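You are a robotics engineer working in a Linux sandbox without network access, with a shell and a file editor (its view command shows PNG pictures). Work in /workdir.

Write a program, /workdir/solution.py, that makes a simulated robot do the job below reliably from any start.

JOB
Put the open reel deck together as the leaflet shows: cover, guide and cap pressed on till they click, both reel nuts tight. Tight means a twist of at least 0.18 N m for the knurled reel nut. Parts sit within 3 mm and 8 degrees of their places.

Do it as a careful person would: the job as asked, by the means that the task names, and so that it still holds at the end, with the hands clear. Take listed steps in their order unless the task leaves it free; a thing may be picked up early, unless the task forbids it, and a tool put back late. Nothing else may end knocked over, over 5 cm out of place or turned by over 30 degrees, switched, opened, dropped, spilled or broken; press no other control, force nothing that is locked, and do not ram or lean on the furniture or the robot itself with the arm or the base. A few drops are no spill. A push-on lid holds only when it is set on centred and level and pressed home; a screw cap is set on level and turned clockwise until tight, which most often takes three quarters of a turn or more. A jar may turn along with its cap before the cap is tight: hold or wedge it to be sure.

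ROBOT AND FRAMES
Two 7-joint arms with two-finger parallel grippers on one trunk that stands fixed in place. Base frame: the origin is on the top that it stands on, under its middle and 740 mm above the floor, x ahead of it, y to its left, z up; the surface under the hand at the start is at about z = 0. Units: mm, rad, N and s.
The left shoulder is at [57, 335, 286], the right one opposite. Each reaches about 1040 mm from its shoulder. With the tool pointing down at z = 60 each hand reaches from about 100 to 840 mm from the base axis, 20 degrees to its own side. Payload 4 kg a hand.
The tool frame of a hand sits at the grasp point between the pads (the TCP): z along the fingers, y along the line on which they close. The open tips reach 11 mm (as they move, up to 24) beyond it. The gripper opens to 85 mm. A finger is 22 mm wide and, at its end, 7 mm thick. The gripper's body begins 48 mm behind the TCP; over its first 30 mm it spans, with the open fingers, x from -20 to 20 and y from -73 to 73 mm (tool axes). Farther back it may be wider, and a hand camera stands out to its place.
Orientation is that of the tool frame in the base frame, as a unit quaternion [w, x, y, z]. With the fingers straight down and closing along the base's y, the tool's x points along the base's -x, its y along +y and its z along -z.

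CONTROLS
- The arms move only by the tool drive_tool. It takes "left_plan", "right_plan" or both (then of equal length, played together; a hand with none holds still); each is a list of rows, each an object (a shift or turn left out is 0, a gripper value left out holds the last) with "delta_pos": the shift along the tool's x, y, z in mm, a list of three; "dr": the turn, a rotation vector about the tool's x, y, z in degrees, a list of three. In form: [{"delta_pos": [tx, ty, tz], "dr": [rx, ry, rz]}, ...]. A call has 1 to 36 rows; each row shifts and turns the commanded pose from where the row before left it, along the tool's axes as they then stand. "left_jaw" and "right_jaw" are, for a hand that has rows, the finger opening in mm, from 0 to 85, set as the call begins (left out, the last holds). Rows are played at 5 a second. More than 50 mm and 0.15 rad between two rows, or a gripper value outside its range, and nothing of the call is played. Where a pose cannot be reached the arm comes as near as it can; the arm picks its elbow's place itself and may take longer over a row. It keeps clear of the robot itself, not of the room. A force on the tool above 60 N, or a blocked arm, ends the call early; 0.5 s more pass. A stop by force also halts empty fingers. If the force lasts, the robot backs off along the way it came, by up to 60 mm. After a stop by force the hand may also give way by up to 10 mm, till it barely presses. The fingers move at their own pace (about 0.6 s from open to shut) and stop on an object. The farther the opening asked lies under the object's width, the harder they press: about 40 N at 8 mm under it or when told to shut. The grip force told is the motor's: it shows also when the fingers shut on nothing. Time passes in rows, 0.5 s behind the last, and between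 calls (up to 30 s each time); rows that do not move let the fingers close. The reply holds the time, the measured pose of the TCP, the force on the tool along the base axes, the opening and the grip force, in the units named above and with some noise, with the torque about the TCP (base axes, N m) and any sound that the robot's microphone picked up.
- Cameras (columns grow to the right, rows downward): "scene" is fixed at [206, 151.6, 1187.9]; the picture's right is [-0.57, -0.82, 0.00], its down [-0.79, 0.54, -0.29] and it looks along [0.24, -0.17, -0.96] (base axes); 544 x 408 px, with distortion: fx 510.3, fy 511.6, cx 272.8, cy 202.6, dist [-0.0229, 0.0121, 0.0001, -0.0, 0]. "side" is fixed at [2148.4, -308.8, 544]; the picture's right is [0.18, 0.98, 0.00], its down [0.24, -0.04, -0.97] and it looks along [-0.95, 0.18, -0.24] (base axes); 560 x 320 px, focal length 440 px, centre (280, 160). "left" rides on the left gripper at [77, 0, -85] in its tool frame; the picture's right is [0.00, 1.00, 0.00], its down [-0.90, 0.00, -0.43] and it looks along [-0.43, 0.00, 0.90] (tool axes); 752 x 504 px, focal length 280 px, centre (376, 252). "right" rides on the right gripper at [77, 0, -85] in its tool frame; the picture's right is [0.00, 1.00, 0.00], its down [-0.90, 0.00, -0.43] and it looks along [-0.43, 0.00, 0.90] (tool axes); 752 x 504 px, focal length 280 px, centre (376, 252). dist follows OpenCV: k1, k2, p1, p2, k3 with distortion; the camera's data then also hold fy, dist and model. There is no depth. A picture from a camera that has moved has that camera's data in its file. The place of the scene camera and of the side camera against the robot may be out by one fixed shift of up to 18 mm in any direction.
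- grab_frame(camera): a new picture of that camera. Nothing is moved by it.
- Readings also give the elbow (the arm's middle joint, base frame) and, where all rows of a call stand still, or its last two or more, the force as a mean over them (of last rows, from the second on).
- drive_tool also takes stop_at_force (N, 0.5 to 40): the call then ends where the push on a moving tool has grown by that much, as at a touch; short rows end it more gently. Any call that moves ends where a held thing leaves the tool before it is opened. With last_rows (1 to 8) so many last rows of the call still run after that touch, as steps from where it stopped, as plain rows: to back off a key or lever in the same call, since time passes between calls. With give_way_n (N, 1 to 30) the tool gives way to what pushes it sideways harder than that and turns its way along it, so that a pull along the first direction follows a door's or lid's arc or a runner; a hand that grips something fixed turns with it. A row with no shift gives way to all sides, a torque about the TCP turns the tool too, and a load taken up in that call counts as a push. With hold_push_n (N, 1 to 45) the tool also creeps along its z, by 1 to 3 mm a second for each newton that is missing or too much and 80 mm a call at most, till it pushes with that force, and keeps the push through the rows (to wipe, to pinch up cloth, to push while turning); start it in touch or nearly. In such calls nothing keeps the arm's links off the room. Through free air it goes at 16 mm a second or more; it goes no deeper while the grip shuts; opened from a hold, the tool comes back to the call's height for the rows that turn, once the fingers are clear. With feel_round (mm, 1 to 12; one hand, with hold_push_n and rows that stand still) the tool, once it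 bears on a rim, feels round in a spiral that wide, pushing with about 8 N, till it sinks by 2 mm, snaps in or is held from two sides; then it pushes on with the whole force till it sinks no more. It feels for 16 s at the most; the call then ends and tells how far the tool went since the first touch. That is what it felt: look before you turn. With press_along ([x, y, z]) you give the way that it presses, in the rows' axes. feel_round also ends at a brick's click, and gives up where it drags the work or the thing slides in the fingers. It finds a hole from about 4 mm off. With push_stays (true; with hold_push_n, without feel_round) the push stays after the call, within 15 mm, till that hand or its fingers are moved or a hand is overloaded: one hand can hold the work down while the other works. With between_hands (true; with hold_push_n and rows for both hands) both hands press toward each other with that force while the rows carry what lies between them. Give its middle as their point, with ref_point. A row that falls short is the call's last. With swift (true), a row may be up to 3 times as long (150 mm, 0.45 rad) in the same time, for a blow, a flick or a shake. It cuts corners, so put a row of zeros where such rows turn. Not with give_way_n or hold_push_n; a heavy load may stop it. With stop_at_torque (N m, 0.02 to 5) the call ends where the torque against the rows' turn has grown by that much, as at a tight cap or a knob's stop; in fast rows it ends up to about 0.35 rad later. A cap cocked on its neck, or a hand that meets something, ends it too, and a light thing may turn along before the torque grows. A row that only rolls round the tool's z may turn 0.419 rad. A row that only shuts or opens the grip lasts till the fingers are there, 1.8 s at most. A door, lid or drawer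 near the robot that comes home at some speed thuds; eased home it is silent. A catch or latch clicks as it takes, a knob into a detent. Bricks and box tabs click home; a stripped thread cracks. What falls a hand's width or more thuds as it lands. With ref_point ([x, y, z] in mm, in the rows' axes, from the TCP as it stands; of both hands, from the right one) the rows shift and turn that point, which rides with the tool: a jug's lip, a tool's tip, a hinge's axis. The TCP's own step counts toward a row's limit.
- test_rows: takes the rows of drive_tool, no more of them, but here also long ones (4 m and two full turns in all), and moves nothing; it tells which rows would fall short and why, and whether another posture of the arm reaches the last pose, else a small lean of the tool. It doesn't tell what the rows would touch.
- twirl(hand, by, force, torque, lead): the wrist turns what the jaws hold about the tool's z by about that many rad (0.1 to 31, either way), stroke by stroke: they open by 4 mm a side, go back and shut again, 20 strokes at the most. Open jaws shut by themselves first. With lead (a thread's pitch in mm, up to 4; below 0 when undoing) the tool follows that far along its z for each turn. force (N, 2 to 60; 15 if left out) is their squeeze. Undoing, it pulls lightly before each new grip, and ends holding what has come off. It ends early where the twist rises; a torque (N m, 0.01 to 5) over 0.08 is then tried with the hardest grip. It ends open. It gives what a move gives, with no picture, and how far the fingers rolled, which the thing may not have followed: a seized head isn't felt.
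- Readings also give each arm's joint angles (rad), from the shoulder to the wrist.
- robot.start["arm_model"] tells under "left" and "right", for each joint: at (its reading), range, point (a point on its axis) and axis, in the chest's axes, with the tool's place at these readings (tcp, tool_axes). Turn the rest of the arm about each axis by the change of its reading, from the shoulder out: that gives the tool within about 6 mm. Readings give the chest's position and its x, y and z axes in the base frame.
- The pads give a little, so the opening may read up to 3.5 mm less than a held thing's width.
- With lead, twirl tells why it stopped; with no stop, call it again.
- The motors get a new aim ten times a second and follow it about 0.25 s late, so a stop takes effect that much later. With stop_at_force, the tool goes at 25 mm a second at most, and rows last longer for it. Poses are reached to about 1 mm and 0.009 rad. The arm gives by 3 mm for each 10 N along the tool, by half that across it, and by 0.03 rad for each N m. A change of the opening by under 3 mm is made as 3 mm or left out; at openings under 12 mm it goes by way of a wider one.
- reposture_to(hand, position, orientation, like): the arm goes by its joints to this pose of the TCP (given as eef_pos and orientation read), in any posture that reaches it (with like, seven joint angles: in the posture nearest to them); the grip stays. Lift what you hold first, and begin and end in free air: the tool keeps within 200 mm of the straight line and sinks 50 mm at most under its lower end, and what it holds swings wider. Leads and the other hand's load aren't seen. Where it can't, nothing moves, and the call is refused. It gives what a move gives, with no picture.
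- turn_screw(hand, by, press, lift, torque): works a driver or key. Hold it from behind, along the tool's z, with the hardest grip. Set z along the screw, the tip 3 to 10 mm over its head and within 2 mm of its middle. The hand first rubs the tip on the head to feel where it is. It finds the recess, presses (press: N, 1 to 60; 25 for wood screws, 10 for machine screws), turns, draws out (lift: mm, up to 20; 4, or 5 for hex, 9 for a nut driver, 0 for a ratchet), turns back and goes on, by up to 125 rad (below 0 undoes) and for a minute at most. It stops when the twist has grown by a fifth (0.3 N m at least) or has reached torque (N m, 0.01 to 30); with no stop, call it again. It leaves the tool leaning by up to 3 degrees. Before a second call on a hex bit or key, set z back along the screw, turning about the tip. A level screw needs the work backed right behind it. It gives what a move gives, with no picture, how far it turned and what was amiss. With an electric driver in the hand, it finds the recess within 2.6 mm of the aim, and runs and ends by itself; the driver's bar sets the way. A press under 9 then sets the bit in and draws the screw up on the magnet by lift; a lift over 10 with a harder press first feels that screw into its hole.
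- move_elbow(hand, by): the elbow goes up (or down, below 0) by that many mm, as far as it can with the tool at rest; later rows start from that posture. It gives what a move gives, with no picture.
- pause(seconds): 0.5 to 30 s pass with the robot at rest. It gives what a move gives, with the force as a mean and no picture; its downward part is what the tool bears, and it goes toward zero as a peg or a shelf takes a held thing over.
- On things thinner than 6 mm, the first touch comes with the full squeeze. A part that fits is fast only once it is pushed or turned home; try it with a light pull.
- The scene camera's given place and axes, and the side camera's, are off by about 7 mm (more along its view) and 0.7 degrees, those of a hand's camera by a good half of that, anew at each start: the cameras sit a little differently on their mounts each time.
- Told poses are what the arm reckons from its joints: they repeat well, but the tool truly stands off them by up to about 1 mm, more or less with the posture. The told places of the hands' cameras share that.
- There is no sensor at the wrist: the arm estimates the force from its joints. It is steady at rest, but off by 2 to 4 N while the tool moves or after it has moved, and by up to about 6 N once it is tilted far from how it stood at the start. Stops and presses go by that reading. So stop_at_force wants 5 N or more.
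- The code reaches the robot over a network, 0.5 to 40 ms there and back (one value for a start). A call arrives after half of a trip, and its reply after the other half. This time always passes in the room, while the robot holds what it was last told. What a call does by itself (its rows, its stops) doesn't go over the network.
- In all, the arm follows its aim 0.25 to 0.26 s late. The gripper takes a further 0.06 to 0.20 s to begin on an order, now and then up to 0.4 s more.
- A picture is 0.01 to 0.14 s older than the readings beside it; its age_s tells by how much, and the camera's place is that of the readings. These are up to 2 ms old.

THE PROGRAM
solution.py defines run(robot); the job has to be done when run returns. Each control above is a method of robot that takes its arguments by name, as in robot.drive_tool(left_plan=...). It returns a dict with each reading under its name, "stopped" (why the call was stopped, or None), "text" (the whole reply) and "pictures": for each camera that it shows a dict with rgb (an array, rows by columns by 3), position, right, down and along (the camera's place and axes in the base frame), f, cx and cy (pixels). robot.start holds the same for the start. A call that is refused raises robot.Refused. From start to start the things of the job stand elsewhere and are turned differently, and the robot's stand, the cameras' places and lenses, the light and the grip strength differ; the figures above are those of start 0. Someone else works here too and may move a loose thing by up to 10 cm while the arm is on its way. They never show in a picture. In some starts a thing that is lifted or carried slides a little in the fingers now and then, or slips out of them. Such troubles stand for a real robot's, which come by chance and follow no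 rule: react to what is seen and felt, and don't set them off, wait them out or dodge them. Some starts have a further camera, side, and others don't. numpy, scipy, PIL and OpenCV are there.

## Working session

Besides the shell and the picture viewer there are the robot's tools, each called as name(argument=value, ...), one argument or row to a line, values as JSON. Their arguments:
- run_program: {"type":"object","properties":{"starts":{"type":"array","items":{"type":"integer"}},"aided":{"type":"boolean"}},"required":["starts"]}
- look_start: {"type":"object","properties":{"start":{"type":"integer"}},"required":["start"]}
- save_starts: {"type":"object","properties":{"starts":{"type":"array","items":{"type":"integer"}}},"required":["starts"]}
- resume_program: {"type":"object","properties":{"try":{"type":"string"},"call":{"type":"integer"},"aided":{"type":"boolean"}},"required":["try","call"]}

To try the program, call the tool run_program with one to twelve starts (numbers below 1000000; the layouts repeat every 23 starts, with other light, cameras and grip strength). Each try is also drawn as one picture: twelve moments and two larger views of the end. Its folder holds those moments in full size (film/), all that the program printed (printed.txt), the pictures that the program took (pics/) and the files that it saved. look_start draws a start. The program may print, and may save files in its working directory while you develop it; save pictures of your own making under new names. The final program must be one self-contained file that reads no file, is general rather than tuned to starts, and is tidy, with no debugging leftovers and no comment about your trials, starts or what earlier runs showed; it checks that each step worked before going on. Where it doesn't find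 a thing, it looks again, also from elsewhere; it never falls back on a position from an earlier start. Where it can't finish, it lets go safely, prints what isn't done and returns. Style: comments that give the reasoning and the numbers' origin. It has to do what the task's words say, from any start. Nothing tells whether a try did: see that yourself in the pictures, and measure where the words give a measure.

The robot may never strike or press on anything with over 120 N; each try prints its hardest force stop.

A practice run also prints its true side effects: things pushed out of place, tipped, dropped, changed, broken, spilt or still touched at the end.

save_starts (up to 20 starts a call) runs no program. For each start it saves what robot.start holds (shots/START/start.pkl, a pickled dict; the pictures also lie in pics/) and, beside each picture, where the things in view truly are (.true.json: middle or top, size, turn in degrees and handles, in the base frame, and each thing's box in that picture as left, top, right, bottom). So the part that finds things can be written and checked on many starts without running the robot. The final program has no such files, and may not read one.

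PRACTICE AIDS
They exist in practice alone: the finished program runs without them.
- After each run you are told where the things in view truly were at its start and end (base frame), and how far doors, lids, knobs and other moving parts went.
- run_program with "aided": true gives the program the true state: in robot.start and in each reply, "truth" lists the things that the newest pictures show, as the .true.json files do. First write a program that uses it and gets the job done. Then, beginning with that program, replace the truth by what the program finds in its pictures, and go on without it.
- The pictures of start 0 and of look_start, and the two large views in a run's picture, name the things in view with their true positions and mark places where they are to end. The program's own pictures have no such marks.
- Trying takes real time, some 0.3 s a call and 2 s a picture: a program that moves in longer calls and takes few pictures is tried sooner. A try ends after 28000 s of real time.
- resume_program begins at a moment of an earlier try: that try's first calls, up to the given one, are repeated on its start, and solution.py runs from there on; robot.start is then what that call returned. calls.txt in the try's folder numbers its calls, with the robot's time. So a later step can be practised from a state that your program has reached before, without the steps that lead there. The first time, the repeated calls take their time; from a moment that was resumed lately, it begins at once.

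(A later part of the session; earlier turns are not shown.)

View /workdir/v/m0.png

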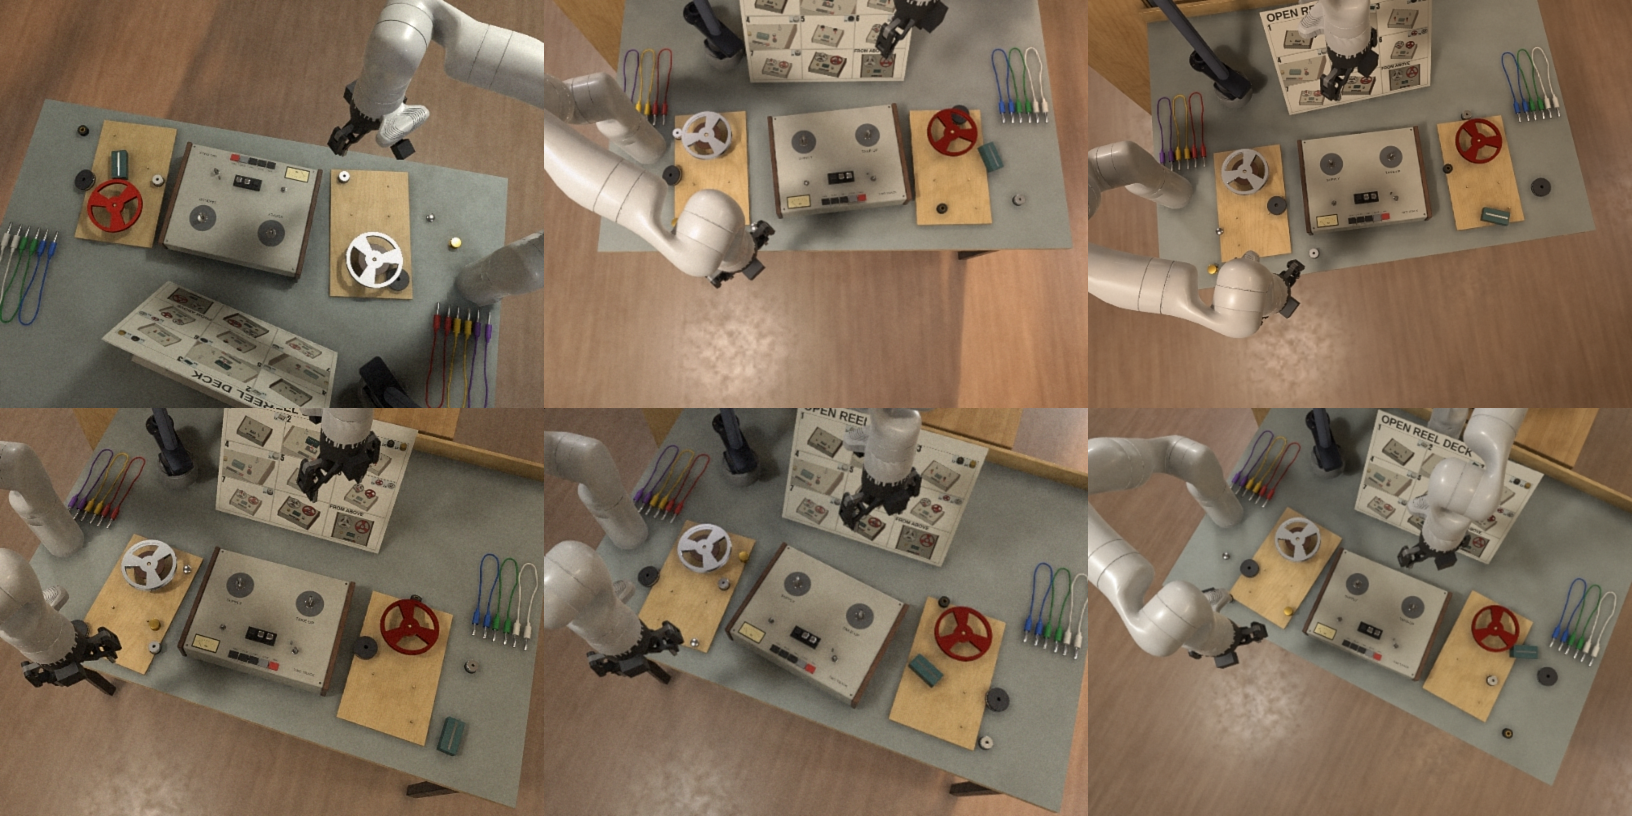

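View /workdir/v/m1.png

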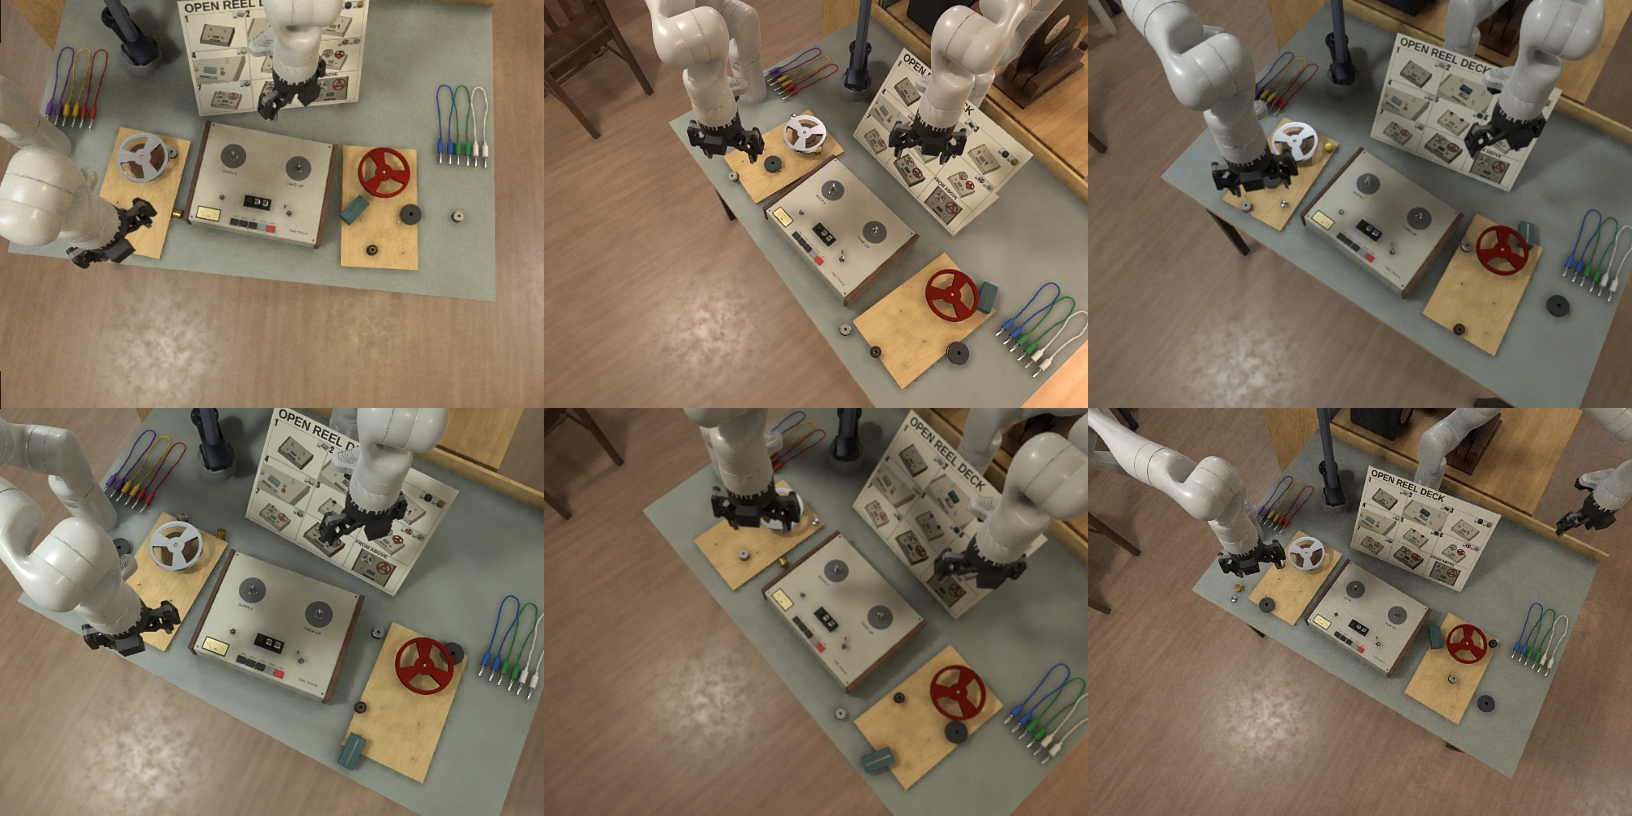

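View /workdir/v/m2.png

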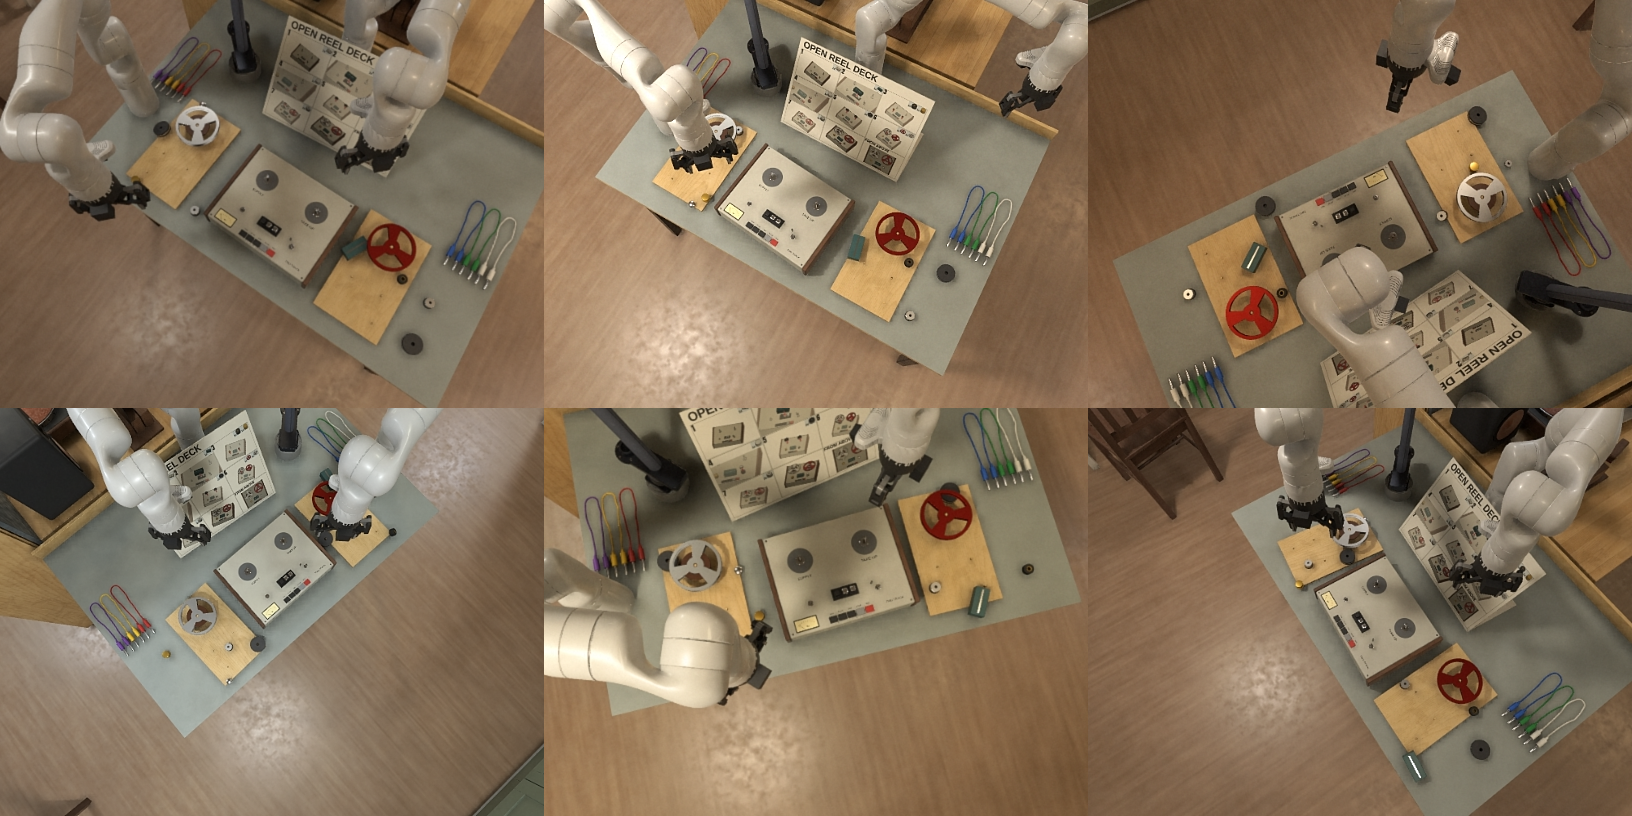

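View /workdir/v/m3.png

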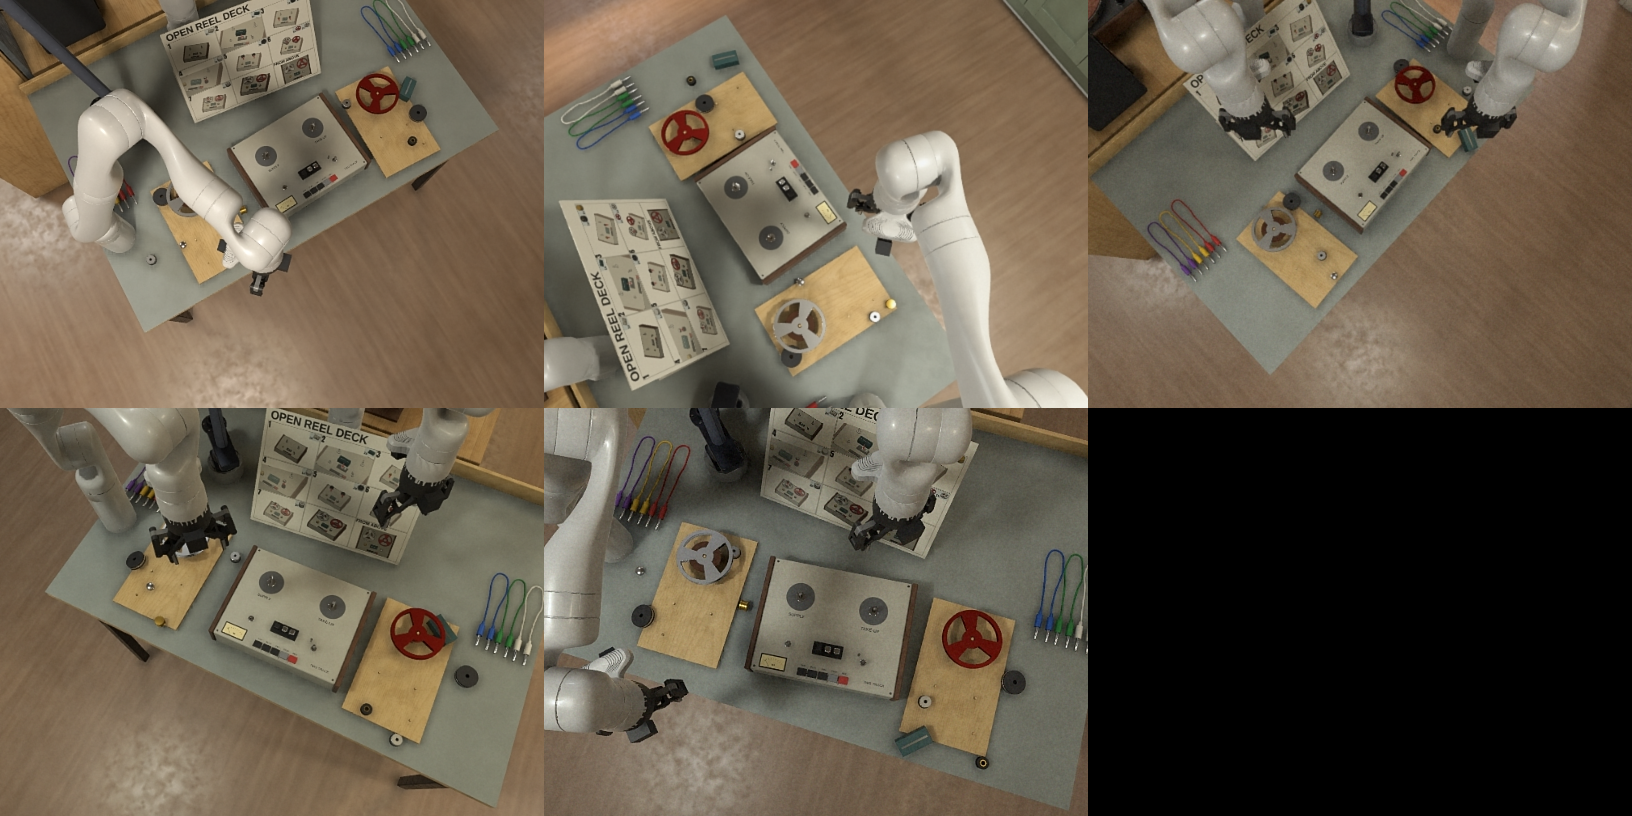

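```bash
cd /workdir; python3 -c "
import pickle
for s in range(23):
    d=pickle.load(open(f'shots/{s}/start.pkl','rb'))
    print(s,d['left_eef_pos'],d['right_eef_pos'],d['chest position'],d['left_orientation'],d['right_orientation'],d['pictures']['scene']['position'], d['pictures']['right']['f'], d['arm_model']['left']['point'][:2],d['arm_model']['right']['point'][:2])
"; which gcc g++ clang; pip list 2>/dev/null; free -g
```

```text
0 [421.4, 636.6, 286.7] [416.0, -195.8, 339.4] [-0.0, 0.0, 285.8] [0.0, 0.0, 1.0, 0.0] [0.0, 0.0, 1.0, -0.001] [ 206.   151.6 1187.9] 279.9 [[60.0, 330.0, -128.3], [57.2, 334.6, 0.0]] [[60.0, -330.0, -128.3], [58.9, -335.3, 0.0]]
1 [430.5, 162.1, 353.3] [498.9, -335.3, 244.1] [0.0, 0.0, 285.9] [0.0, -0.001, 1.0, 0.0] [0.0, 0.0, 1.0, 0.0] [ 659.8 -286.4 1089.9] 279.9 [[60.0, 330.0, -128.3], [59.4, 335.3, 0.0]] [[60.0, -330.0, -128.3], [57.2, -334.6, 0.0]]
2 [366.1, 86.5, 375.8] [499.3, -335.9, 244.3] [-0.1, 0.0, 285.8] [0.0, 0.0, 1.0, 0.0] [0.0, 0.002, 1.0, 0.0] [ 628.4 -221.9 1130.9] 279.9 [[60.0, 330.0, -128.3], [62.1, 334.9, 0.0]] [[60.0, -330.0, -128.3], [56.6, -334.2, 0.0]]
3 [418.1, 191.2, 331.5] [498.8, -335.3, 243.8] [0.1, 0.0, 285.7] [0.0, 0.0, 1.0, 0.0] [-0.001, 0.0, 1.0, 0.0] [ 848.2 -156.  1064.8] 279.9 [[60.0, 330.0, -128.3], [59.6, 335.4, 0.0]] [[60.0, -330.0, -128.3], [56.9, -334.4, 0.0]]
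4 [437.8, 140.2, 309.6] [499.4, -335.6, 244.5] [-0.1, 0.0, 285.9] [0.0, 0.0, 1.0, 0.0] [0.001, -0.001, 1.0, -0.001] [ 835.7 -176.3 1063.3] 279.9 [[60.0, 330.0, -128.3], [59.9, 335.4, 0.0]] [[60.0, -330.0, -128.3], [56.5, -334.1, 0.0]]
5 [446.1, 110.3, 290.2] [498.8, -335.3, 290.2] [0.1, -0.1, 285.8] [0.0, 0.001, 1.0, 0.0] [0.001, 0.0, 1.0, -0.002] [ 663.8 -132.2 1162.4] 279.9 [[60.0, 330.0, -128.3], [60.4, 335.4, 0.0]] [[60.0, -330.0, -128.3], [56.4, -334.0, 0.0]]
6 [440.7, 131.4, 287.6] [470.4, -272.6, 331.4] [0.0, -0.1, 285.8] [0.0, 0.0, 1.0, 0.0] [0.001, 0.001, 1.0, 0.0] [ 712.5 -168.4 1120.3] 279.9 [[60.0, 330.0, -128.3], [60.0, 335.4, 0.0]] [[60.0, -330.0, -128.3], [56.8, -334.3, 0.0]]
7 [432.4, 157.5, 311.3] [487.5, -240.2, 312.2] [0.0, 0.3, 286.0] [0.0, -0.001, 1.0, 0.0] [0.0, 0.0, 1.0, 0.0] [ 924.4   -2.6 1055.4] 279.9 [[60.0, 330.0, -128.3], [59.6, 335.4, 0.0]] [[60.0, -330.0, -128.3], [57.6, -334.8, 0.0]]
8 [494.8, 225.6, 317.0] [483.8, -247.0, 328.4] [-0.1, 0.1, 285.9] [0.001, -0.001, 1.0, 0.0] [0.0, 0.001, 1.0, -0.001] [ 904.2 -137.4 1063.2] 279.9 [[60.0, 330.0, -128.3], [57.8, 334.9, 0.0]] [[60.0, -330.0, -128.3], [57.9, -334.9, 0.0]]
9 [425.2, 174.1, 313.6] [487.3, -241.1, 304.6] [0.1, 0.0, 285.8] [-0.001, 0.0, 1.0, 0.0] [0.001, 0.0, 1.0, -0.001] [ 750.  -100.2 1118.2] 279.9 [[60.0, 330.0, -128.3], [59.4, 335.3, 0.0]] [[60.0, -330.0, -128.3], [57.5, -334.8, 0.0]]
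10 [487.9, 239.6, 307.7] [434.3, -150.9, 361.1] [-0.1, -0.0, 285.9] [0.001, 0.0, 1.0, 0.0] [0.0, 0.0, 1.0, 0.0] [ 815.6  -23.2 1039.6] 279.9 [[60.0, 330.0, -128.3], [57.3, 334.6, 0.0]] [[60.0, -330.0, -128.3], [59.6, -335.4, 0.0]]
11 [440.6, 611.8, 272.8] [377.1, -262.9, 353.4] [-0.1, -0.0, 285.9] [0.001, -0.001, 1.0, 0.0] [0.0, 0.0, 1.0, 0.0] [ 805.1 -116.3 1166.6] 279.9 [[60.0, 330.0, -128.3], [57.6, 334.8, 0.0]] [[60.0, -330.0, -128.3], [64.6, -327.3, 0.0]]
12 [504.3, 201.5, 278.5] [499.1, -335.4, 279.5] [-0.1, -0.1, 285.9] [0.0, 0.001, 1.0, 0.0] [0.001, 0.0, 1.0, 0.0] [ 818.4  -68.6 1102.8] 279.9 [[60.0, 330.0, -128.3], [58.5, 335.2, 0.0]] [[60.0, -330.0, -128.3], [62.2, -334.9, 0.0]]
13 [443.5, 607.1, 300.4] [413.7, -200.6, 377.7] [-0.0, -0.2, 285.8] [0.0, -0.001, 1.0, 0.0] [0.001, 0.0, 1.0, 0.001] [ 936.   -79.9 1466.7] 279.9 [[60.0, 330.0, -128.3], [58.2, 335.1, 0.0]] [[60.0, -330.0, -128.3], [57.8, -334.9, 0.0]]
14 [439.8, 134.4, 329.5] [470.9, -270.9, 318.3] [0.1, 0.2, 285.8] [0.0, 0.0, 1.0, 0.0] [0.0, -0.002, 1.0, -0.001] [ 424.6  120.4 1139.7] 279.9 [[60.0, 330.0, -128.3], [60.0, 335.4, 0.0]] [[60.0, -330.0, -128.3], [56.8, -334.3, 0.0]]
15 [436.7, 143.8, 292.0] [479.5, -255.4, 285.7] [0.1, -0.1, 285.6] [0.0, 0.0, 1.0, 0.0] [0.0, 0.0, 1.0, -0.001] [ 771.    -6.8 1120. ] 279.9 [[60.0, 330.0, -128.3], [60.1, 335.4, 0.0]] [[60.0, -330.0, -128.3], [57.1, -334.6, 0.0]]
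16 [513.7, 177.1, 267.8] [473.5, -266.2, 328.4] [-0.0, -0.0, 285.9] [0.0, 0.0, 1.0, 0.0] [0.0, 0.0, 1.0, 0.0] [ 606.3 -229.2 1097. ] 279.9 [[60.0, 330.0, -128.3], [59.1, 335.3, 0.0]] [[60.0, -330.0, -128.3], [57.5, -334.8, 0.0]]
17 [490.4, 234.4, 311.6] [428.9, -166.3, 340.2] [0.2, 0.1, 285.8] [0.0, 0.001, 1.0, 0.0] [0.0, 0.0, 1.0, 0.0] [ 888.4   27.8 1055.8] 279.9 [[60.0, 330.0, -128.3], [58.3, 335.1, 0.0]] [[60.0, -330.0, -128.3], [60.1, -335.4, 0.0]]
18 [425.1, 632.3, 329.2] [498.9, -335.2, 328.6] [0.0, 0.1, 285.7] [0.001, 0.002, 1.0, 0.002] [0.0, -0.001, 1.0, 0.0] [ 552.5 -469.4 1486.6] 279.9 [[60.0, 330.0, -128.3], [57.9, 334.9, 0.0]] [[60.0, -330.0, -128.3], [63.5, -334.1, 0.0]]
19 [405.5, 655.8, 363.4] [480.2, -254.2, 317.1] [-0.0, -0.1, 285.6] [0.0, 0.0, 1.0, 0.0] [0.0, 0.0, 1.0, 0.0] [ 280.  -166.8 1182.1] 279.9 [[60.0, 330.0, -128.3], [57.2, 334.6, 0.0]] [[60.0, -330.0, -128.3], [57.8, -334.9, 0.0]]
20 [493.9, 227.9, 294.5] [492.8, -229.6, 313.9] [-0.1, -0.1, 286.0] [0.001, -0.001, 1.0, 0.0] [0.001, 0.0, 1.0, 0.0] [ 815.5  -28.7 1031. ] 279.9 [[60.0, 330.0, -128.3], [58.5, 335.2, 0.0]] [[60.0, -330.0, -128.3], [57.8, -334.9, 0.0]]
21 [478.6, 258.0, 304.5] [435.1, -149.3, 334.8] [-0.2, 0.0, 285.8] [0.0, 0.0, 1.0, 0.0] [0.0, 0.0, 1.0, 0.0] [ 878.7 -160.7 1065. ] 279.9 [[60.0, 330.0, -128.3], [56.9, 334.4, 0.0]] [[60.0, -330.0, -128.3], [59.8, -335.4, 0.0]]
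22 [430.9, 160.8, 304.7] [499.2, -335.5, 244.5] [-0.1, 0.0, 285.8] [-0.001, 0.0, 1.0, -0.001] [0.001, -0.001, 1.0, 0.0] [ 671.2  -97.5 1123.5] 279.9 [[60.0, 330.0, -128.3], [59.7, 335.4, 0.0]] [[60.0, -330.0, -128.3], [63.7, -333.9, 0.0]]
               total        used        free      shared  buff/cache   available
Mem:               3           0           3           0           0           3
Swap:              0           0           0which: no gcc in (/usr/local/sbin:/usr/local/bin:/usr/sbin:/usr/bin:/sbin:/bin)
which: no g++ in (/usr/local/sbin:/usr/local/bin:/usr/sbin:/usr/bin:/sbin:/bin)
which: no clang in (/usr/local/sbin:/usr/local/bin:/usr/sbin:/usr/bin:/sbin:/bin)
```

```bash
mkdir -p /workdir/dev && cd /workdir && cat > dev/lib0.py <<'EOF'
import numpy as np, pickle, cv2, time
from scipy.spatial.transform import Rotation as Rot
def quat_R(q): return Rot.from_quat([q[1],q[2],q[3],q[0]]).as_matrix()
def down(yaw_deg):
    "tool down, tool x (camera side) along yaw"
    a=np.radians(yaw_deg); x=np.array([np.cos(a),np.sin(a),0]); z=np.array([0,0,-1.]); return np.column_stack([x,np.cross(z,x),z])
def rotv(v): return Rot.from_rotvec(v).as_matrix()
CAM=np.array([77,0,-85.]); CR=np.column_stack([[0,1,0],[-0.903,0,-0.43],[-0.43,0,0.903]])
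class Arm:
    def __init__(s,robot,h,st=None):
        s.r=robot; s.h=h; s.upd(st or robot.start); s.n=0
    def upd(s,o):
        s.o=o; s.p=np.array(o[s.h+'_eef_pos'],float); s.R=quat_R(o[s.h+'_orientation']); return o
    def rows(s,p,R,step=40,ang=0.14,p0=None,R0=None,n=None):
        p0=s.p if p0 is None else p0; R0=s.R if R0 is None else R0
        rv=Rot.from_matrix(R0.T@R).as_rotvec(); d=np.array(p,float)-p0
        n=n or max(1,int(np.ceil(max(np.linalg.norm(d)/step,np.linalg.norm(rv)/ang))))
        out=[]
        for i in range(n):
            Ri=R0@rotv(rv*i/n)
            out.append({'delta_pos':(Ri.T@d/n).tolist(),'dr':np.degrees(rv/n).tolist()})
        return out
    def drive(s,rows,jaw=None,**k):
        a={s.h+'_plan':rows}
        if jaw is not None: a[s.h+'_jaw']=jaw
        return s.upd(s.r.drive_tool(**a,**k))
    def go(s,p,R=None,jaw=None,step=40,**k):
        R=s.R if R is None else R
        rows=s.rows(p,R,step)
        while rows:
            o=s.drive(rows[:36],jaw,**k); rows=rows[36:]
            if o['stopped']: print('STOP',o['stopped']); break
        print(s.h,'go',np.round(p,1),'err',np.round(s.p-p,1),np.round(np.degrees(Rot.from_matrix(R.T@s.R).as_rotvec()),2),'q',s.o[s.h+'_joint angles'])
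        return o
    def shot(s,name,cam=None):
        o=s.r.grab_frame(camera=cam or s.h); s.upd(o) if s.h+'_eef_pos' in o else None
        pickle.dump(o,open(name+'.pkl','wb')); return o
def things(o,name): return [t for t in o['truth'] if t['name']==name]
EOF
cat > dev/e1.py <<'EOF'
def run(robot):
    st=robot.start
    print(type(st['truth']), str(st['truth'])[:600])
    L=Arm(robot,'left'); R=Arm(robot,'right')
    # leaflet
    c=np.array([237,260,133.]); a=np.radians(49); u=np.array([np.cos(a),np.sin(a),0]); f=np.array([u[1],-u[0],0]); z=np.array([0,0,1.])
    L.go([600,400,400],down(180)); print(L.o['text']); print(L.o.keys(), L.o['pictures'].keys())
    n=f*np.cos(np.radians(35))+z*np.sin(np.radians(35))
    R.go([450,-150,380],down(180))
    al=-n; 
    def campose(pos,al,right):
        right=right-al*(right@al); right/=np.linalg.norm(right)
        C=np.column_stack([right,np.cross(al,right),al]); Rt=C@CR.T; Rt=Rot.from_matrix(Rt).as_matrix()
        return pos-Rt@CAM,Rt
    up=np.cross(n,u)
    print(up)
    p,Rt=campose(c+n*260+up*20,al,-u)
    print(p,Rt)
    print(robot.test_rows(right_plan=R.rows(p,Rt))['text'])
    R.go(p,Rt); R.shot('leaf0')
    for i,(du,dv) in enumerate([(-110,70),(110,70),(110,0),(-110,0)]):
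        p,Rt=campose(c+n*190+up*dv+u*du,al,-u)
        R.go(p,Rt); o=R.shot('leaf%d'%(i+1))
    print(o['text'])
EOF
cat dev/lib0.py dev/e1.py > solution.py
```

```text
(no output)
```

run_program(
  starts=[2],
  aided=true,
)

```text
start 2: the program ran to its end; ended at 12 s after 13 calls; force stops 0; side effects: none; picture: runs/003_start2/film.png
truly, at the start (base frame, mm): open reel deck middle [465.0, 3.0, 53.0], turned 44.0 degrees; reel platter middle [313.0, -191.0, 16.0], turned 88.0 degrees; silver tape reel middle [195.0, -171.0, 50.0], turned 25.0 degrees; reel platter middle [871.0, 291.0, 7.0], turned 100.0 degrees; empty red reel middle [654.0, 279.0, 50.0], turned 65.0 degrees; rubber pinch roller middle [631.0, 175.0, 16.0], turned -170.0 degrees; knurled reel nut middle [474.0, -233.0, 9.0], turned 110.0 degrees; knurled reel nut middle [584.0, 342.0, 9.0], turned 19.0 degrees; roller cap middle [232.0, -339.0, 16.0], turned 135.0 degrees; brass tape guide middle [281.0, -429.0, 9.0], turned -169.0 degrees; head cover middle [810.0, 140.0, 21.0], turned -156.0 degrees; reel deck leaflet middle [237.0, 260.0, 133.0], turned 49.0 degrees; reel board middle [248.0, -224.0, 27.0], turned 45.0 degrees
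truly, at the end (base frame, mm): open reel deck middle [465.0, 3.0, 53.0], turned 44.0 degrees; reel platter middle [313.0, -191.0, 16.0], turned 88.0 degrees; silver tape reel middle [195.0, -171.0, 50.0], turned 25.0 degrees; reel platter middle [871.0, 291.0, 7.0], turned 100.0 degrees; empty red reel middle [654.0, 279.0, 50.0], turned 65.0 degrees; rubber pinch roller middle [631.0, 175.0, 16.0], turned -170.0 degrees; knurled reel nut middle [474.0, -233.0, 9.0], turned 110.0 degrees; knurled reel nut middle [584.0, 342.0, 9.0], turned 19.0 degrees; roller cap middle [232.0, -339.0, 16.0], turned 135.0 degrees; brass tape guide middle [281.0, -429.0, 9.0], turned -169.0 degrees; head cover middle [810.0, 140.0, 21.0], turned -156.0 degrees; reel deck leaflet middle [237.0, 260.0, 133.0], turned 49.0 degrees; blue synth plug middle [697.0, 442.0, 7.0], turned 45.0 degrees; blue synth plug middle [715.0, 460.0, 7.0], turned 45.0 degrees; green synth plug middle [729.0, 475.0, 7.0], turned 45.0 degrees; blue synth lead middle [624.0, 533.0, 2.0]
 'centre': [
left go [600 400 400] err [ 0.4 -0.1  0.3] [ 0.  0. -0.] q [-0.363, 0.681, -0.698, 0.689, 0.436, 1.868, 3.063]
time: 3.3
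left_eef_pos: [600.4, 399.9, 400.3]
left_orientation: [0.0, 0.0, 1.0, 0.0]
left_ft_force: [1.8, -1.6, 1.3]
left_ft_torque: [0.21, 0.25, 0.01]
left_width: 85.3
left_grip_force: 0.1
left_joint angles: [-0.363, 0.681, -0.698, 0.689, 0.436, 1.868, 3.063]
left_elbow: [302.0, 429.2, 615.0]
right_eef_pos: [499.2, -336.0, 244.2]
right_orientation: [0.0, 0.002, 1.0, 0.0]
right_ft_force: [0.2, -0.1, 0.1]
right_ft_torque: [0.04, 0.03, 0.0]
right_width: 85.3
right_grip_force: 0.1
right_joint angles: [-0.679, 0.59, -1.073, 1.588, 0.534, 1.286, 2.66]
right_elbow: [233.2, -481.0, 639.1]
left joints allow a turn about the tool's z of: [0.0, -6.283]
chest position: [-0.1, 0.0, 285.8]
chest axes: [[1.0, 0.0, 0.0], [0.0, 1.0, 0.0], [0.0, 0.0, 1.0]]
dict_keys(['stopped', 'text', 'time', 'left_eef_pos', 'left_orientation', 'left_ft_force', 'left_ft_torque', 'left_width', 'left_grip_force', 'left_joint angles', 'left_elbow', 'right_eef_pos', 'right_orientation', 'right_ft_force', 'right_ft_torque', 'right_width', 'right_grip_force', 'right_joint angles', 'right_elbow', "left joints allow a turn about the tool's z of", 'chest position', 'chest axes', 'truth', 'pictures']) dict_keys([])
right go [ 450 -150  380] err [-1.   0.5 -0.2] [ 0.11 -0.11  0.23] q [-0.222, 0.459, -1.098, 1.276, 0.408, 1.639, 2.337]
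[-0.43288363  0.3763      0.81915204]
[306.89483323 199.24134843 262.51895337] [[ 6.56627893e-01 -6.56059029e-01 -3.72056932e-01]
 [-5.70797919e-01 -7.54709580e-01  3.23424156e-01]
 [-4.92980269e-01 -2.77555756e-17 -8.70040490e-01]]
right hand would fall short: row 14, 15, 16, 17, 18 (row 14: joint 6, 7 at its end (1 is at the shoulder); short by 8.0 mm and 0.052 rad; another posture of the arm reaches the last pose)
right go [306.9 199.2 262.5] err [ 33.3 -86.1  29. ] [ 8.64  2.99 32.61] q [0.398, 1.499, -2.477, 1.412, 1.503, 2.051, 3.061]
right go [169.8 172.7 263.3] err [145.4 -52.   24.1] [ 7.86  2.8  28.88] q [0.436, 1.517, -2.491, 1.461, 1.504, 2.051, 3.054]
right go [314.1 338.7 263.3] err [   0.7 -217.2   24.1] [ 7.68  2.87 28.6 ] q [0.438, 1.517, -2.489, 1.454, 1.503, 2.049, 3.063]
right go [344.4 312.4 206. ] err [ -30.3 -190.2   80.2] [ 7.64  2.88 28.45] q [0.438, 1.517, -2.485, 1.457, 1.503, 2.047, 3.063]
right go [200.1 146.3 206. ] err [102.6 -22.7  73.8] [ 7.4   2.39 26.9 ] q [0.454, 1.543, -2.501, 1.496, 1.511, 2.049, 3.054]
taken
```

```bash
cd /workdir; ls -R runs/003_start2; cat runs/003_start2/calls.txt; head -c 1500 runs/003_start2/printed.txt
```

```text
runs/003_start2:
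calls.txt
film
film.png
leaf0.pkl
leaf1.pkl
leaf2.pkl
leaf3.pkl
leaf4.pkl
pics
printed.txt
solution.py

runs/003_start2/film:
00_0s.png
01_0s.png
02_5s.png
03_5s.png
04_5s.png
05_5s.png
06_10s.png
07_10s.png
08_10s.png
09_10s.png
10_12s.png
11_12s.png

runs/003_start2/pics:
000_left.json
000_left.png
000_right.json
000_right.png
000_scene.json
000_scene.png
000_side.json
000_side.png
006_right.json
006_right.png
008_right.json
008_right.png
011_right.json
011_right.png
013_right.json
013_right.png
015_right.json
015_right.png
1 3.3 s drive_tool
2 5.2 s drive_tool
3 5.2 s test_rows
4 8.8 s drive_tool
5 8.9 s grab_frame
6 9.6 s drive_tool
7 9.6 s grab_frame
8 10.4 s drive_tool
9 10.4 s grab_frame
10 11.1 s drive_tool
11 11.1 s grab_frame
12 11.9 s drive_tool
13 11.9 s grab_frame
<class 'list'> [{'name': 'open reel deck', 'centre': [465.0, 3.0, 53.0], 'size': [330.0, 254.0, 106.0], 'yaw': 44.0, 'tilt': 0, 'foot_top_z': [0.0, 106.0]}, {'name': 'reel platter', 'centre': [313.0, -191.0, 16.0], 'size': [52.0, 52.0, 14.0], 'yaw': 88.0, 'tilt': 0, 'foot_top_z': [9.0, 23.0]}, {'name': 'silver tape reel', 'centre': [195.0, -171.0, 50.0], 'size': [127.0, 125.0, 12.0], 'yaw': 25.0, 'tilt': 0, 'foot_top_z': [44.0, 56.0]}, {'name': 'reel platter', 'centre': [871.0, 291.0, 7.0], 'size': [52.0, 52.0, 14.0], 'yaw': 100.0, 'tilt': 0, 'foot_top_z': [0.0, 14.0]}, {'name': 'empty red reel', 'centre': [
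left go [600 400 400] err [ 0.4 -0.1  0.3] [ 0.  0. -0.] q [-0.363, 0.681, -0.698, 0.689, 0.436, 1.868, 3.063]
time: 3.3
left_eef_pos: [600.4, 399.9, 400.3]
left_orientation: [0.0, 0.0, 1.0, 0.0]
left_ft_force: [1.8, -1.6, 1.3]
left_ft_torque: [0.21, 0.25, 0.01]
left_width: 85.3
left_grip_force: 0.1
left_joint angles: [-0.363, 0.681, -0.698, 0.689, 0.436, 1.868, 3.063]
left_elbow: [302.0, 429.2, 615.0]
right_eef_pos: [499.2, -336.0, 244.2]
right_orientation: [0.0, 0.002, 1.0, 0.0]
right_ft_force: [0.2, -0.1, 0.1]
right_ft_torque: [0.04, 0.03, 0.0]
right_width: 85.3
right_grip_force: 0.1
right_joint angles: [-0.679, 0.59, -1.073, 1.588, 0.534, 1.286, 2.66]
right_elbow: [233.2, -481.0, 639.1]
left joints allow a turn about the tool's z of: [0.0, -6.283]
chest position: [-0.1, 0.0, 285.8]
chest axes: [[1.0, 0.0, 0.0], [0.0, 1.0, 0.0], [0.0, 0.0, 1.0]]
dict_keys(['stopped', '
```

View /workdir/runs/003_start2/film.png

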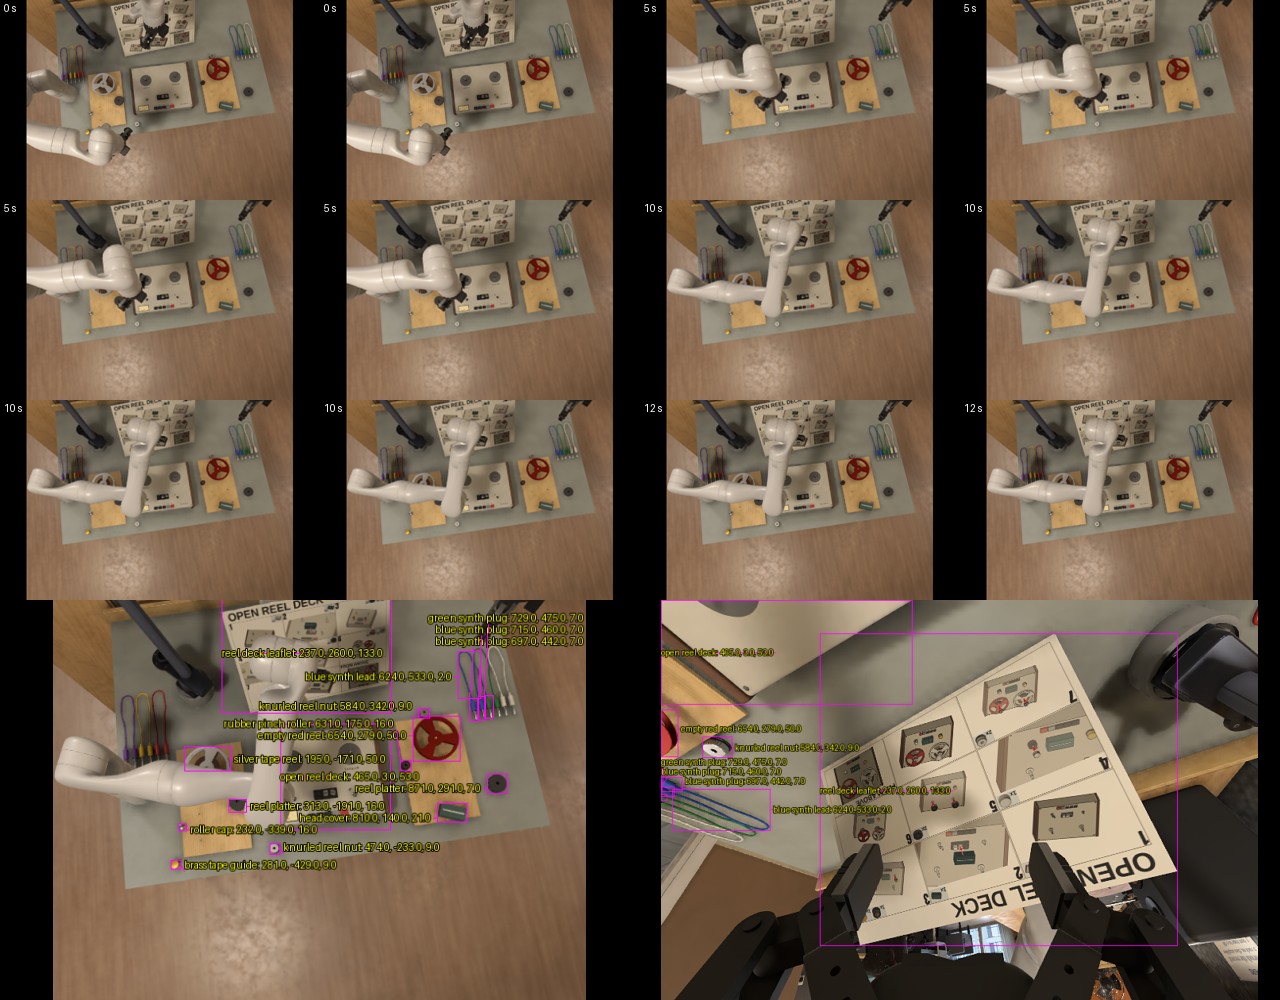

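```bash
cd /workdir && cat >> dev/lib0.py <<'EOF'
class Kin:
    def __init__(s,st,h):
        m=st['arm_model'][h]; s.q0=np.array(m['at']); s.lim=np.array(m['range']); s.c=np.array(st['chest position'])
        s.P=np.array(m['point'])+s.c; s.A=np.array(m['axis']); s.A/=np.linalg.norm(s.A,axis=1)[:,None]
        s.t=np.array(m['tcp'])+s.c; s.R=np.array(m['tool_axes']).T
    def fk(s,q):
        R=np.eye(3); t=np.zeros(3); P=[];A=[]
        for i in range(7):
            P.append(R@s.P[i]+t); A.append(R@s.A[i])
            Ri=cv2.Rodrigues(s.A[i]*(q[i]-s.q0[i]))[0]
            t=t+R@(s.P[i]-Ri@s.P[i]); R=R@Ri
        return R@s.t+t,R@s.R,np.array(P),np.array(A)
    def ik(s,p,R,q,it=60,m=0.05):
        q=np.array(q,float)
        for _ in range(it):
            pp,RR,P,A=s.fk(q)
            e=np.r_[(p-pp)/300,cv2.Rodrigues(R@RR.T)[0].ravel()]
            if np.linalg.norm(e)<1e-4: break
            J=np.r_[np.cross(A,pp-P).T/300,A.T]
            d=J.T@np.linalg.solve(J@J.T+1e-3*np.eye(6),e)
            d*=min(1,0.3/np.abs(d).max())
            q=np.clip(q+d,s.lim[:,0]+m,s.lim[:,1]-m)
        return q,np.linalg.norm(e)
def R_quat(R):
    q=Rot.from_matrix(R).as_quat(); return [float(q[3]),float(q[0]),float(q[1]),float(q[2])]
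def repose(a,p,R,like=None):
    k={} if like is None else {'like':[float(x) for x in like]}
    try: a.upd(a.r.reposture_to(hand=a.h,position=[float(x) for x in p],orientation=R_quat(R),**k))
    except a.r.Refused as e: print('REFUSED',e); return
    print(a.h,'repose',np.round(p,1),'err',np.round(a.p-p,1),a.o[a.h+'_joint angles'],a.o['time'],a.o['stopped'])
def campose(pos,al,right):
    al=np.array(al,float); al/=np.linalg.norm(al)
    right=right-al*(right@al); right/=np.linalg.norm(right)
    C=np.column_stack([right,np.cross(al,right),al]); Rt=Rot.from_matrix(C@CR.T).as_matrix()
    return pos-Rt@CAM,Rt
EOF
cat > dev/t1.py <<'EOF'
exec(open('dev/lib0.py').read())
np.set_printoptions(precision=3,suppress=True,linewidth=160)
st=pickle.load(open('shots/2/start.pkl','rb'))
K=Kin(st,'left'); print(K.fk([-0.363, 0.681, -0.698, 0.689, 0.436, 1.868, 3.063])[:2])
KR=Kin(st,'right'); print(KR.fk([0.398, 1.499, -2.477, 1.412, 1.503, 2.051, 3.061])[:2],np.array([306.9,199.2,262.5])+[ 33.3,-86.1,29.])
for k in (K,KR):
    p,R,P,A=k.fk(np.zeros(7)); print(p,R,P,A,sep='\n')
for s in range(23):
    d=pickle.load(open(f'shots/{s}/start.pkl','rb')); print(s,d['left_joint angles'],d['right_joint angles'])
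EOF
python3 dev/t1.py
```

```text
(array([600.535, 399.418, 400.501]), array([[-1.   ,  0.   ,  0.   ],
       [ 0.   ,  1.   , -0.001],
       [-0.   , -0.001, -1.   ]]))
(array([339.868, 113.275, 291.197]), array([[ 0.202, -0.953, -0.226],
       [-0.891, -0.274,  0.362],
       [-0.407,  0.128, -0.904]])) [340.2 113.1 291.5]
[  60.068  328.61  1330.416]
[[-1.  0.  0.]
 [-0. -1. -0.]
 [ 0. -0.  1.]]
[[  59.9    330.     157.5  ]
 [  59.876  335.331  285.8  ]
 [  59.87   341.774  496.181]
 [  59.931  335.364  706.557]
 [  59.917  328.954  914.984]
 [  59.928  328.788 1020.916]
 [  59.984  328.63  1188.316]]
[[ 0.  0. -1.]
 [ 0.  1.  0.]
 [ 0.  0.  1.]
 [-0.  1.  0.]
 [-0. -0.  1.]
 [-0.  1.  0.]
 [ 0. -0.  1.]]
[  59.933 -328.581 1330.435]
[[-1.  0.  0.]
 [-0. -1.  0.]
 [ 0.  0.  1.]]
[[  59.9   -330.     157.5  ]
 [  59.887 -335.404  285.8  ]
 [  59.883 -341.755  496.197]
 [  59.912 -335.401  706.61 ]
 [  59.904 -328.946  915.063]
 [  59.974 -328.717 1020.935]
 [  59.916 -328.574 1188.335]]
[[ 0.  0.  1.]
 [-0.  1.  0.]
 [-0. -0. -1.]
 [-0.  1. -0.]
 [-0. -0. -1.]
 [-0.  1. -0.]
 [-0. -0. -1.]]
0 [-0.546, 0.414, 0.244, 1.407, -0.099, 1.333, -2.347] [-0.209, 0.236, -0.723, 1.548, 0.157, 1.419, 2.618]
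1 [-0.113, 0.304, -0.745, 1.431, 0.204, 1.485, 2.515] [-0.557, 0.492, -0.822, 1.593, 0.377, 1.222, 2.805]
2 [0.41, 0.202, -0.33, 1.422, 0.065, 1.527, 2.405] [-0.677, 0.59, -1.073, 1.588, 0.534, 1.286, 2.66]
3 [-0.075, 0.222, -0.557, 1.564, 0.119, 1.389, 2.649] [-0.611, 0.529, -0.925, 1.592, 0.438, 1.244, 2.749]
4 [-0.017, 0.356, -0.686, 1.499, 0.229, 1.367, 2.459] [-0.709, 0.632, -1.161, 1.588, 0.595, 1.316, 2.609]
5 [0.082, 0.415, -0.648, 1.478, 0.253, 1.332, 2.395] [-0.733, 0.621, -1.257, 1.489, 0.595, 1.459, 2.608]
6 [0.003, 0.387, -0.686, 1.532, 0.25, 1.309, 2.424] [-0.646, 0.534, -1.3, 1.463, 0.515, 1.527, 2.505]
7 [-0.068, 0.323, -0.688, 1.534, 0.208, 1.358, 2.503] [-0.473, 0.529, -1.122, 1.44, 0.476, 1.464, 2.498]
8 [-0.426, 0.559, -1.138, 1.395, 0.504, 1.499, 2.457] [-0.401, 0.428, -0.915, 1.417, 0.339, 1.459, 2.634]
9 [-0.117, 0.288, -0.684, 1.569, 0.185, 1.353, 2.553] [-0.48, 0.538, -1.127, 1.463, 0.487, 1.445, 2.489]
10 [-0.536, 0.653, -1.356, 1.45, 0.637, 1.536, 2.351] [-0.073, 0.325, -0.74, 1.382, 0.216, 1.518, 2.489]
11 [-0.471, 0.421, 0.258, 1.442, -0.11, 1.292, -2.405] [2.103, -0.527, 1.286, 1.707, 0.503, 1.592, 2.295]
12 [-0.279, 0.552, -0.932, 1.436, 0.443, 1.375, 2.477] [0.415, 0.365, 0.613, 1.555, -0.215, 1.288, -2.915]
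13 [-0.335, 0.417, 0.456, 1.382, -0.183, 1.384, -2.353] [-0.417, 0.276, -1.023, 1.445, 0.234, 1.548, 2.548]
14 [0.007, 0.354, -0.675, 1.435, 0.22, 1.431, 2.461] [-0.632, 0.534, -1.269, 1.492, 0.511, 1.489, 2.508]
15 [0.016, 0.347, -0.613, 1.553, 0.204, 1.306, 2.487] [-0.56, 0.567, -1.206, 1.539, 0.536, 1.405, 2.459]
16 [-0.176, 0.574, -0.853, 1.403, 0.431, 1.356, 2.456] [-0.483, 0.4, -0.942, 1.461, 0.323, 1.443, 2.681]
17 [-0.328, 0.44, -0.841, 1.433, 0.328, 1.412, 2.627] [0.012, 0.264, -0.534, 1.484, 0.134, 1.431, 2.59]
18 [-0.41, 0.403, 0.445, 1.306, -0.169, 1.464, -2.297] [0.703, 0.449, 1.126, 1.442, -0.403, 1.501, -2.73]
19 [-0.541, 0.396, 0.356, 1.196, -0.134, 1.573, -2.271] [-0.426, 0.419, -0.906, 1.464, 0.33, 1.419, 2.653]
20 [-0.281, 0.447, -0.782, 1.463, 0.316, 1.36, 2.623] [-0.421, 0.529, -1.079, 1.414, 0.464, 1.47, 2.498]
21 [-0.614, 0.656, -1.408, 1.497, 0.648, 1.529, 2.356] [-0.033, 0.321, -0.67, 1.456, 0.199, 1.433, 2.501]
22 [-0.047, 0.312, -0.639, 1.56, 0.188, 1.332, 2.529] [0.747, 0.579, 1.223, 1.641, -0.56, 1.323, -2.573]
```

```bash
cd /workdir && cat > dev/e1.py <<'EOF'
def run(robot):
    st=robot.start
    L=Arm(robot,'left'); R=Arm(robot,'right'); KL=Kin(st,'left'); KR=Kin(st,'right')
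    def to(a,K,p,Rt,seed):
        q,e=K.ik(np.array(p,float),Rt,seed); print('ik',q.round(2),e); repose(a,p,Rt,q); return q
    c=np.array([237,260,133.]); a=np.radians(49); u=np.array([np.cos(a),np.sin(a),0]); f=np.array([u[1],-u[0],0]); z=np.array([0,0,1.])
    q=to(L,KL,[450,100,400],down(-41),[0.5,0.3,0,1.3,0,1.4,0])
    n=f*np.cos(np.radians(45))+z*np.sin(np.radians(45)); al=-n; up=np.cross(n,u)
    n2=f*np.cos(np.radians(55))+z*np.sin(np.radians(55))
    for i,(du,dv,d) in enumerate([(0,30,290),(-110,90,220),(110,90,220),(110,0,220),(-110,0,220),(0,-70,220)]):
        p,Rt=campose(c+n*d+up*dv+u*du,-n2,-u)
        L.go(p,Rt); o=L.shot('leaf%d'%i)
    # deck views
    d=np.array([465,3,0.]); a=np.radians(44); u=np.array([np.cos(a),np.sin(a),0]); f=np.array([u[1],-u[0],0])
    L.go([450,100,380],down(-46))
    p,Rt=campose(d+z*330,-z,-u); L.go(p,Rt); L.shot('deck0')
    for i,(du,df) in enumerate([(-80,-50),(80,-50),(80,50),(0,50),(-70,50)]):
        L.go(d+u*du+f*df+z*135,down(-46)); L.shot('deck%d'%(i+1))
EOF
cat dev/lib0.py dev/e1.py > solution.py
```

```text
(no output)
```

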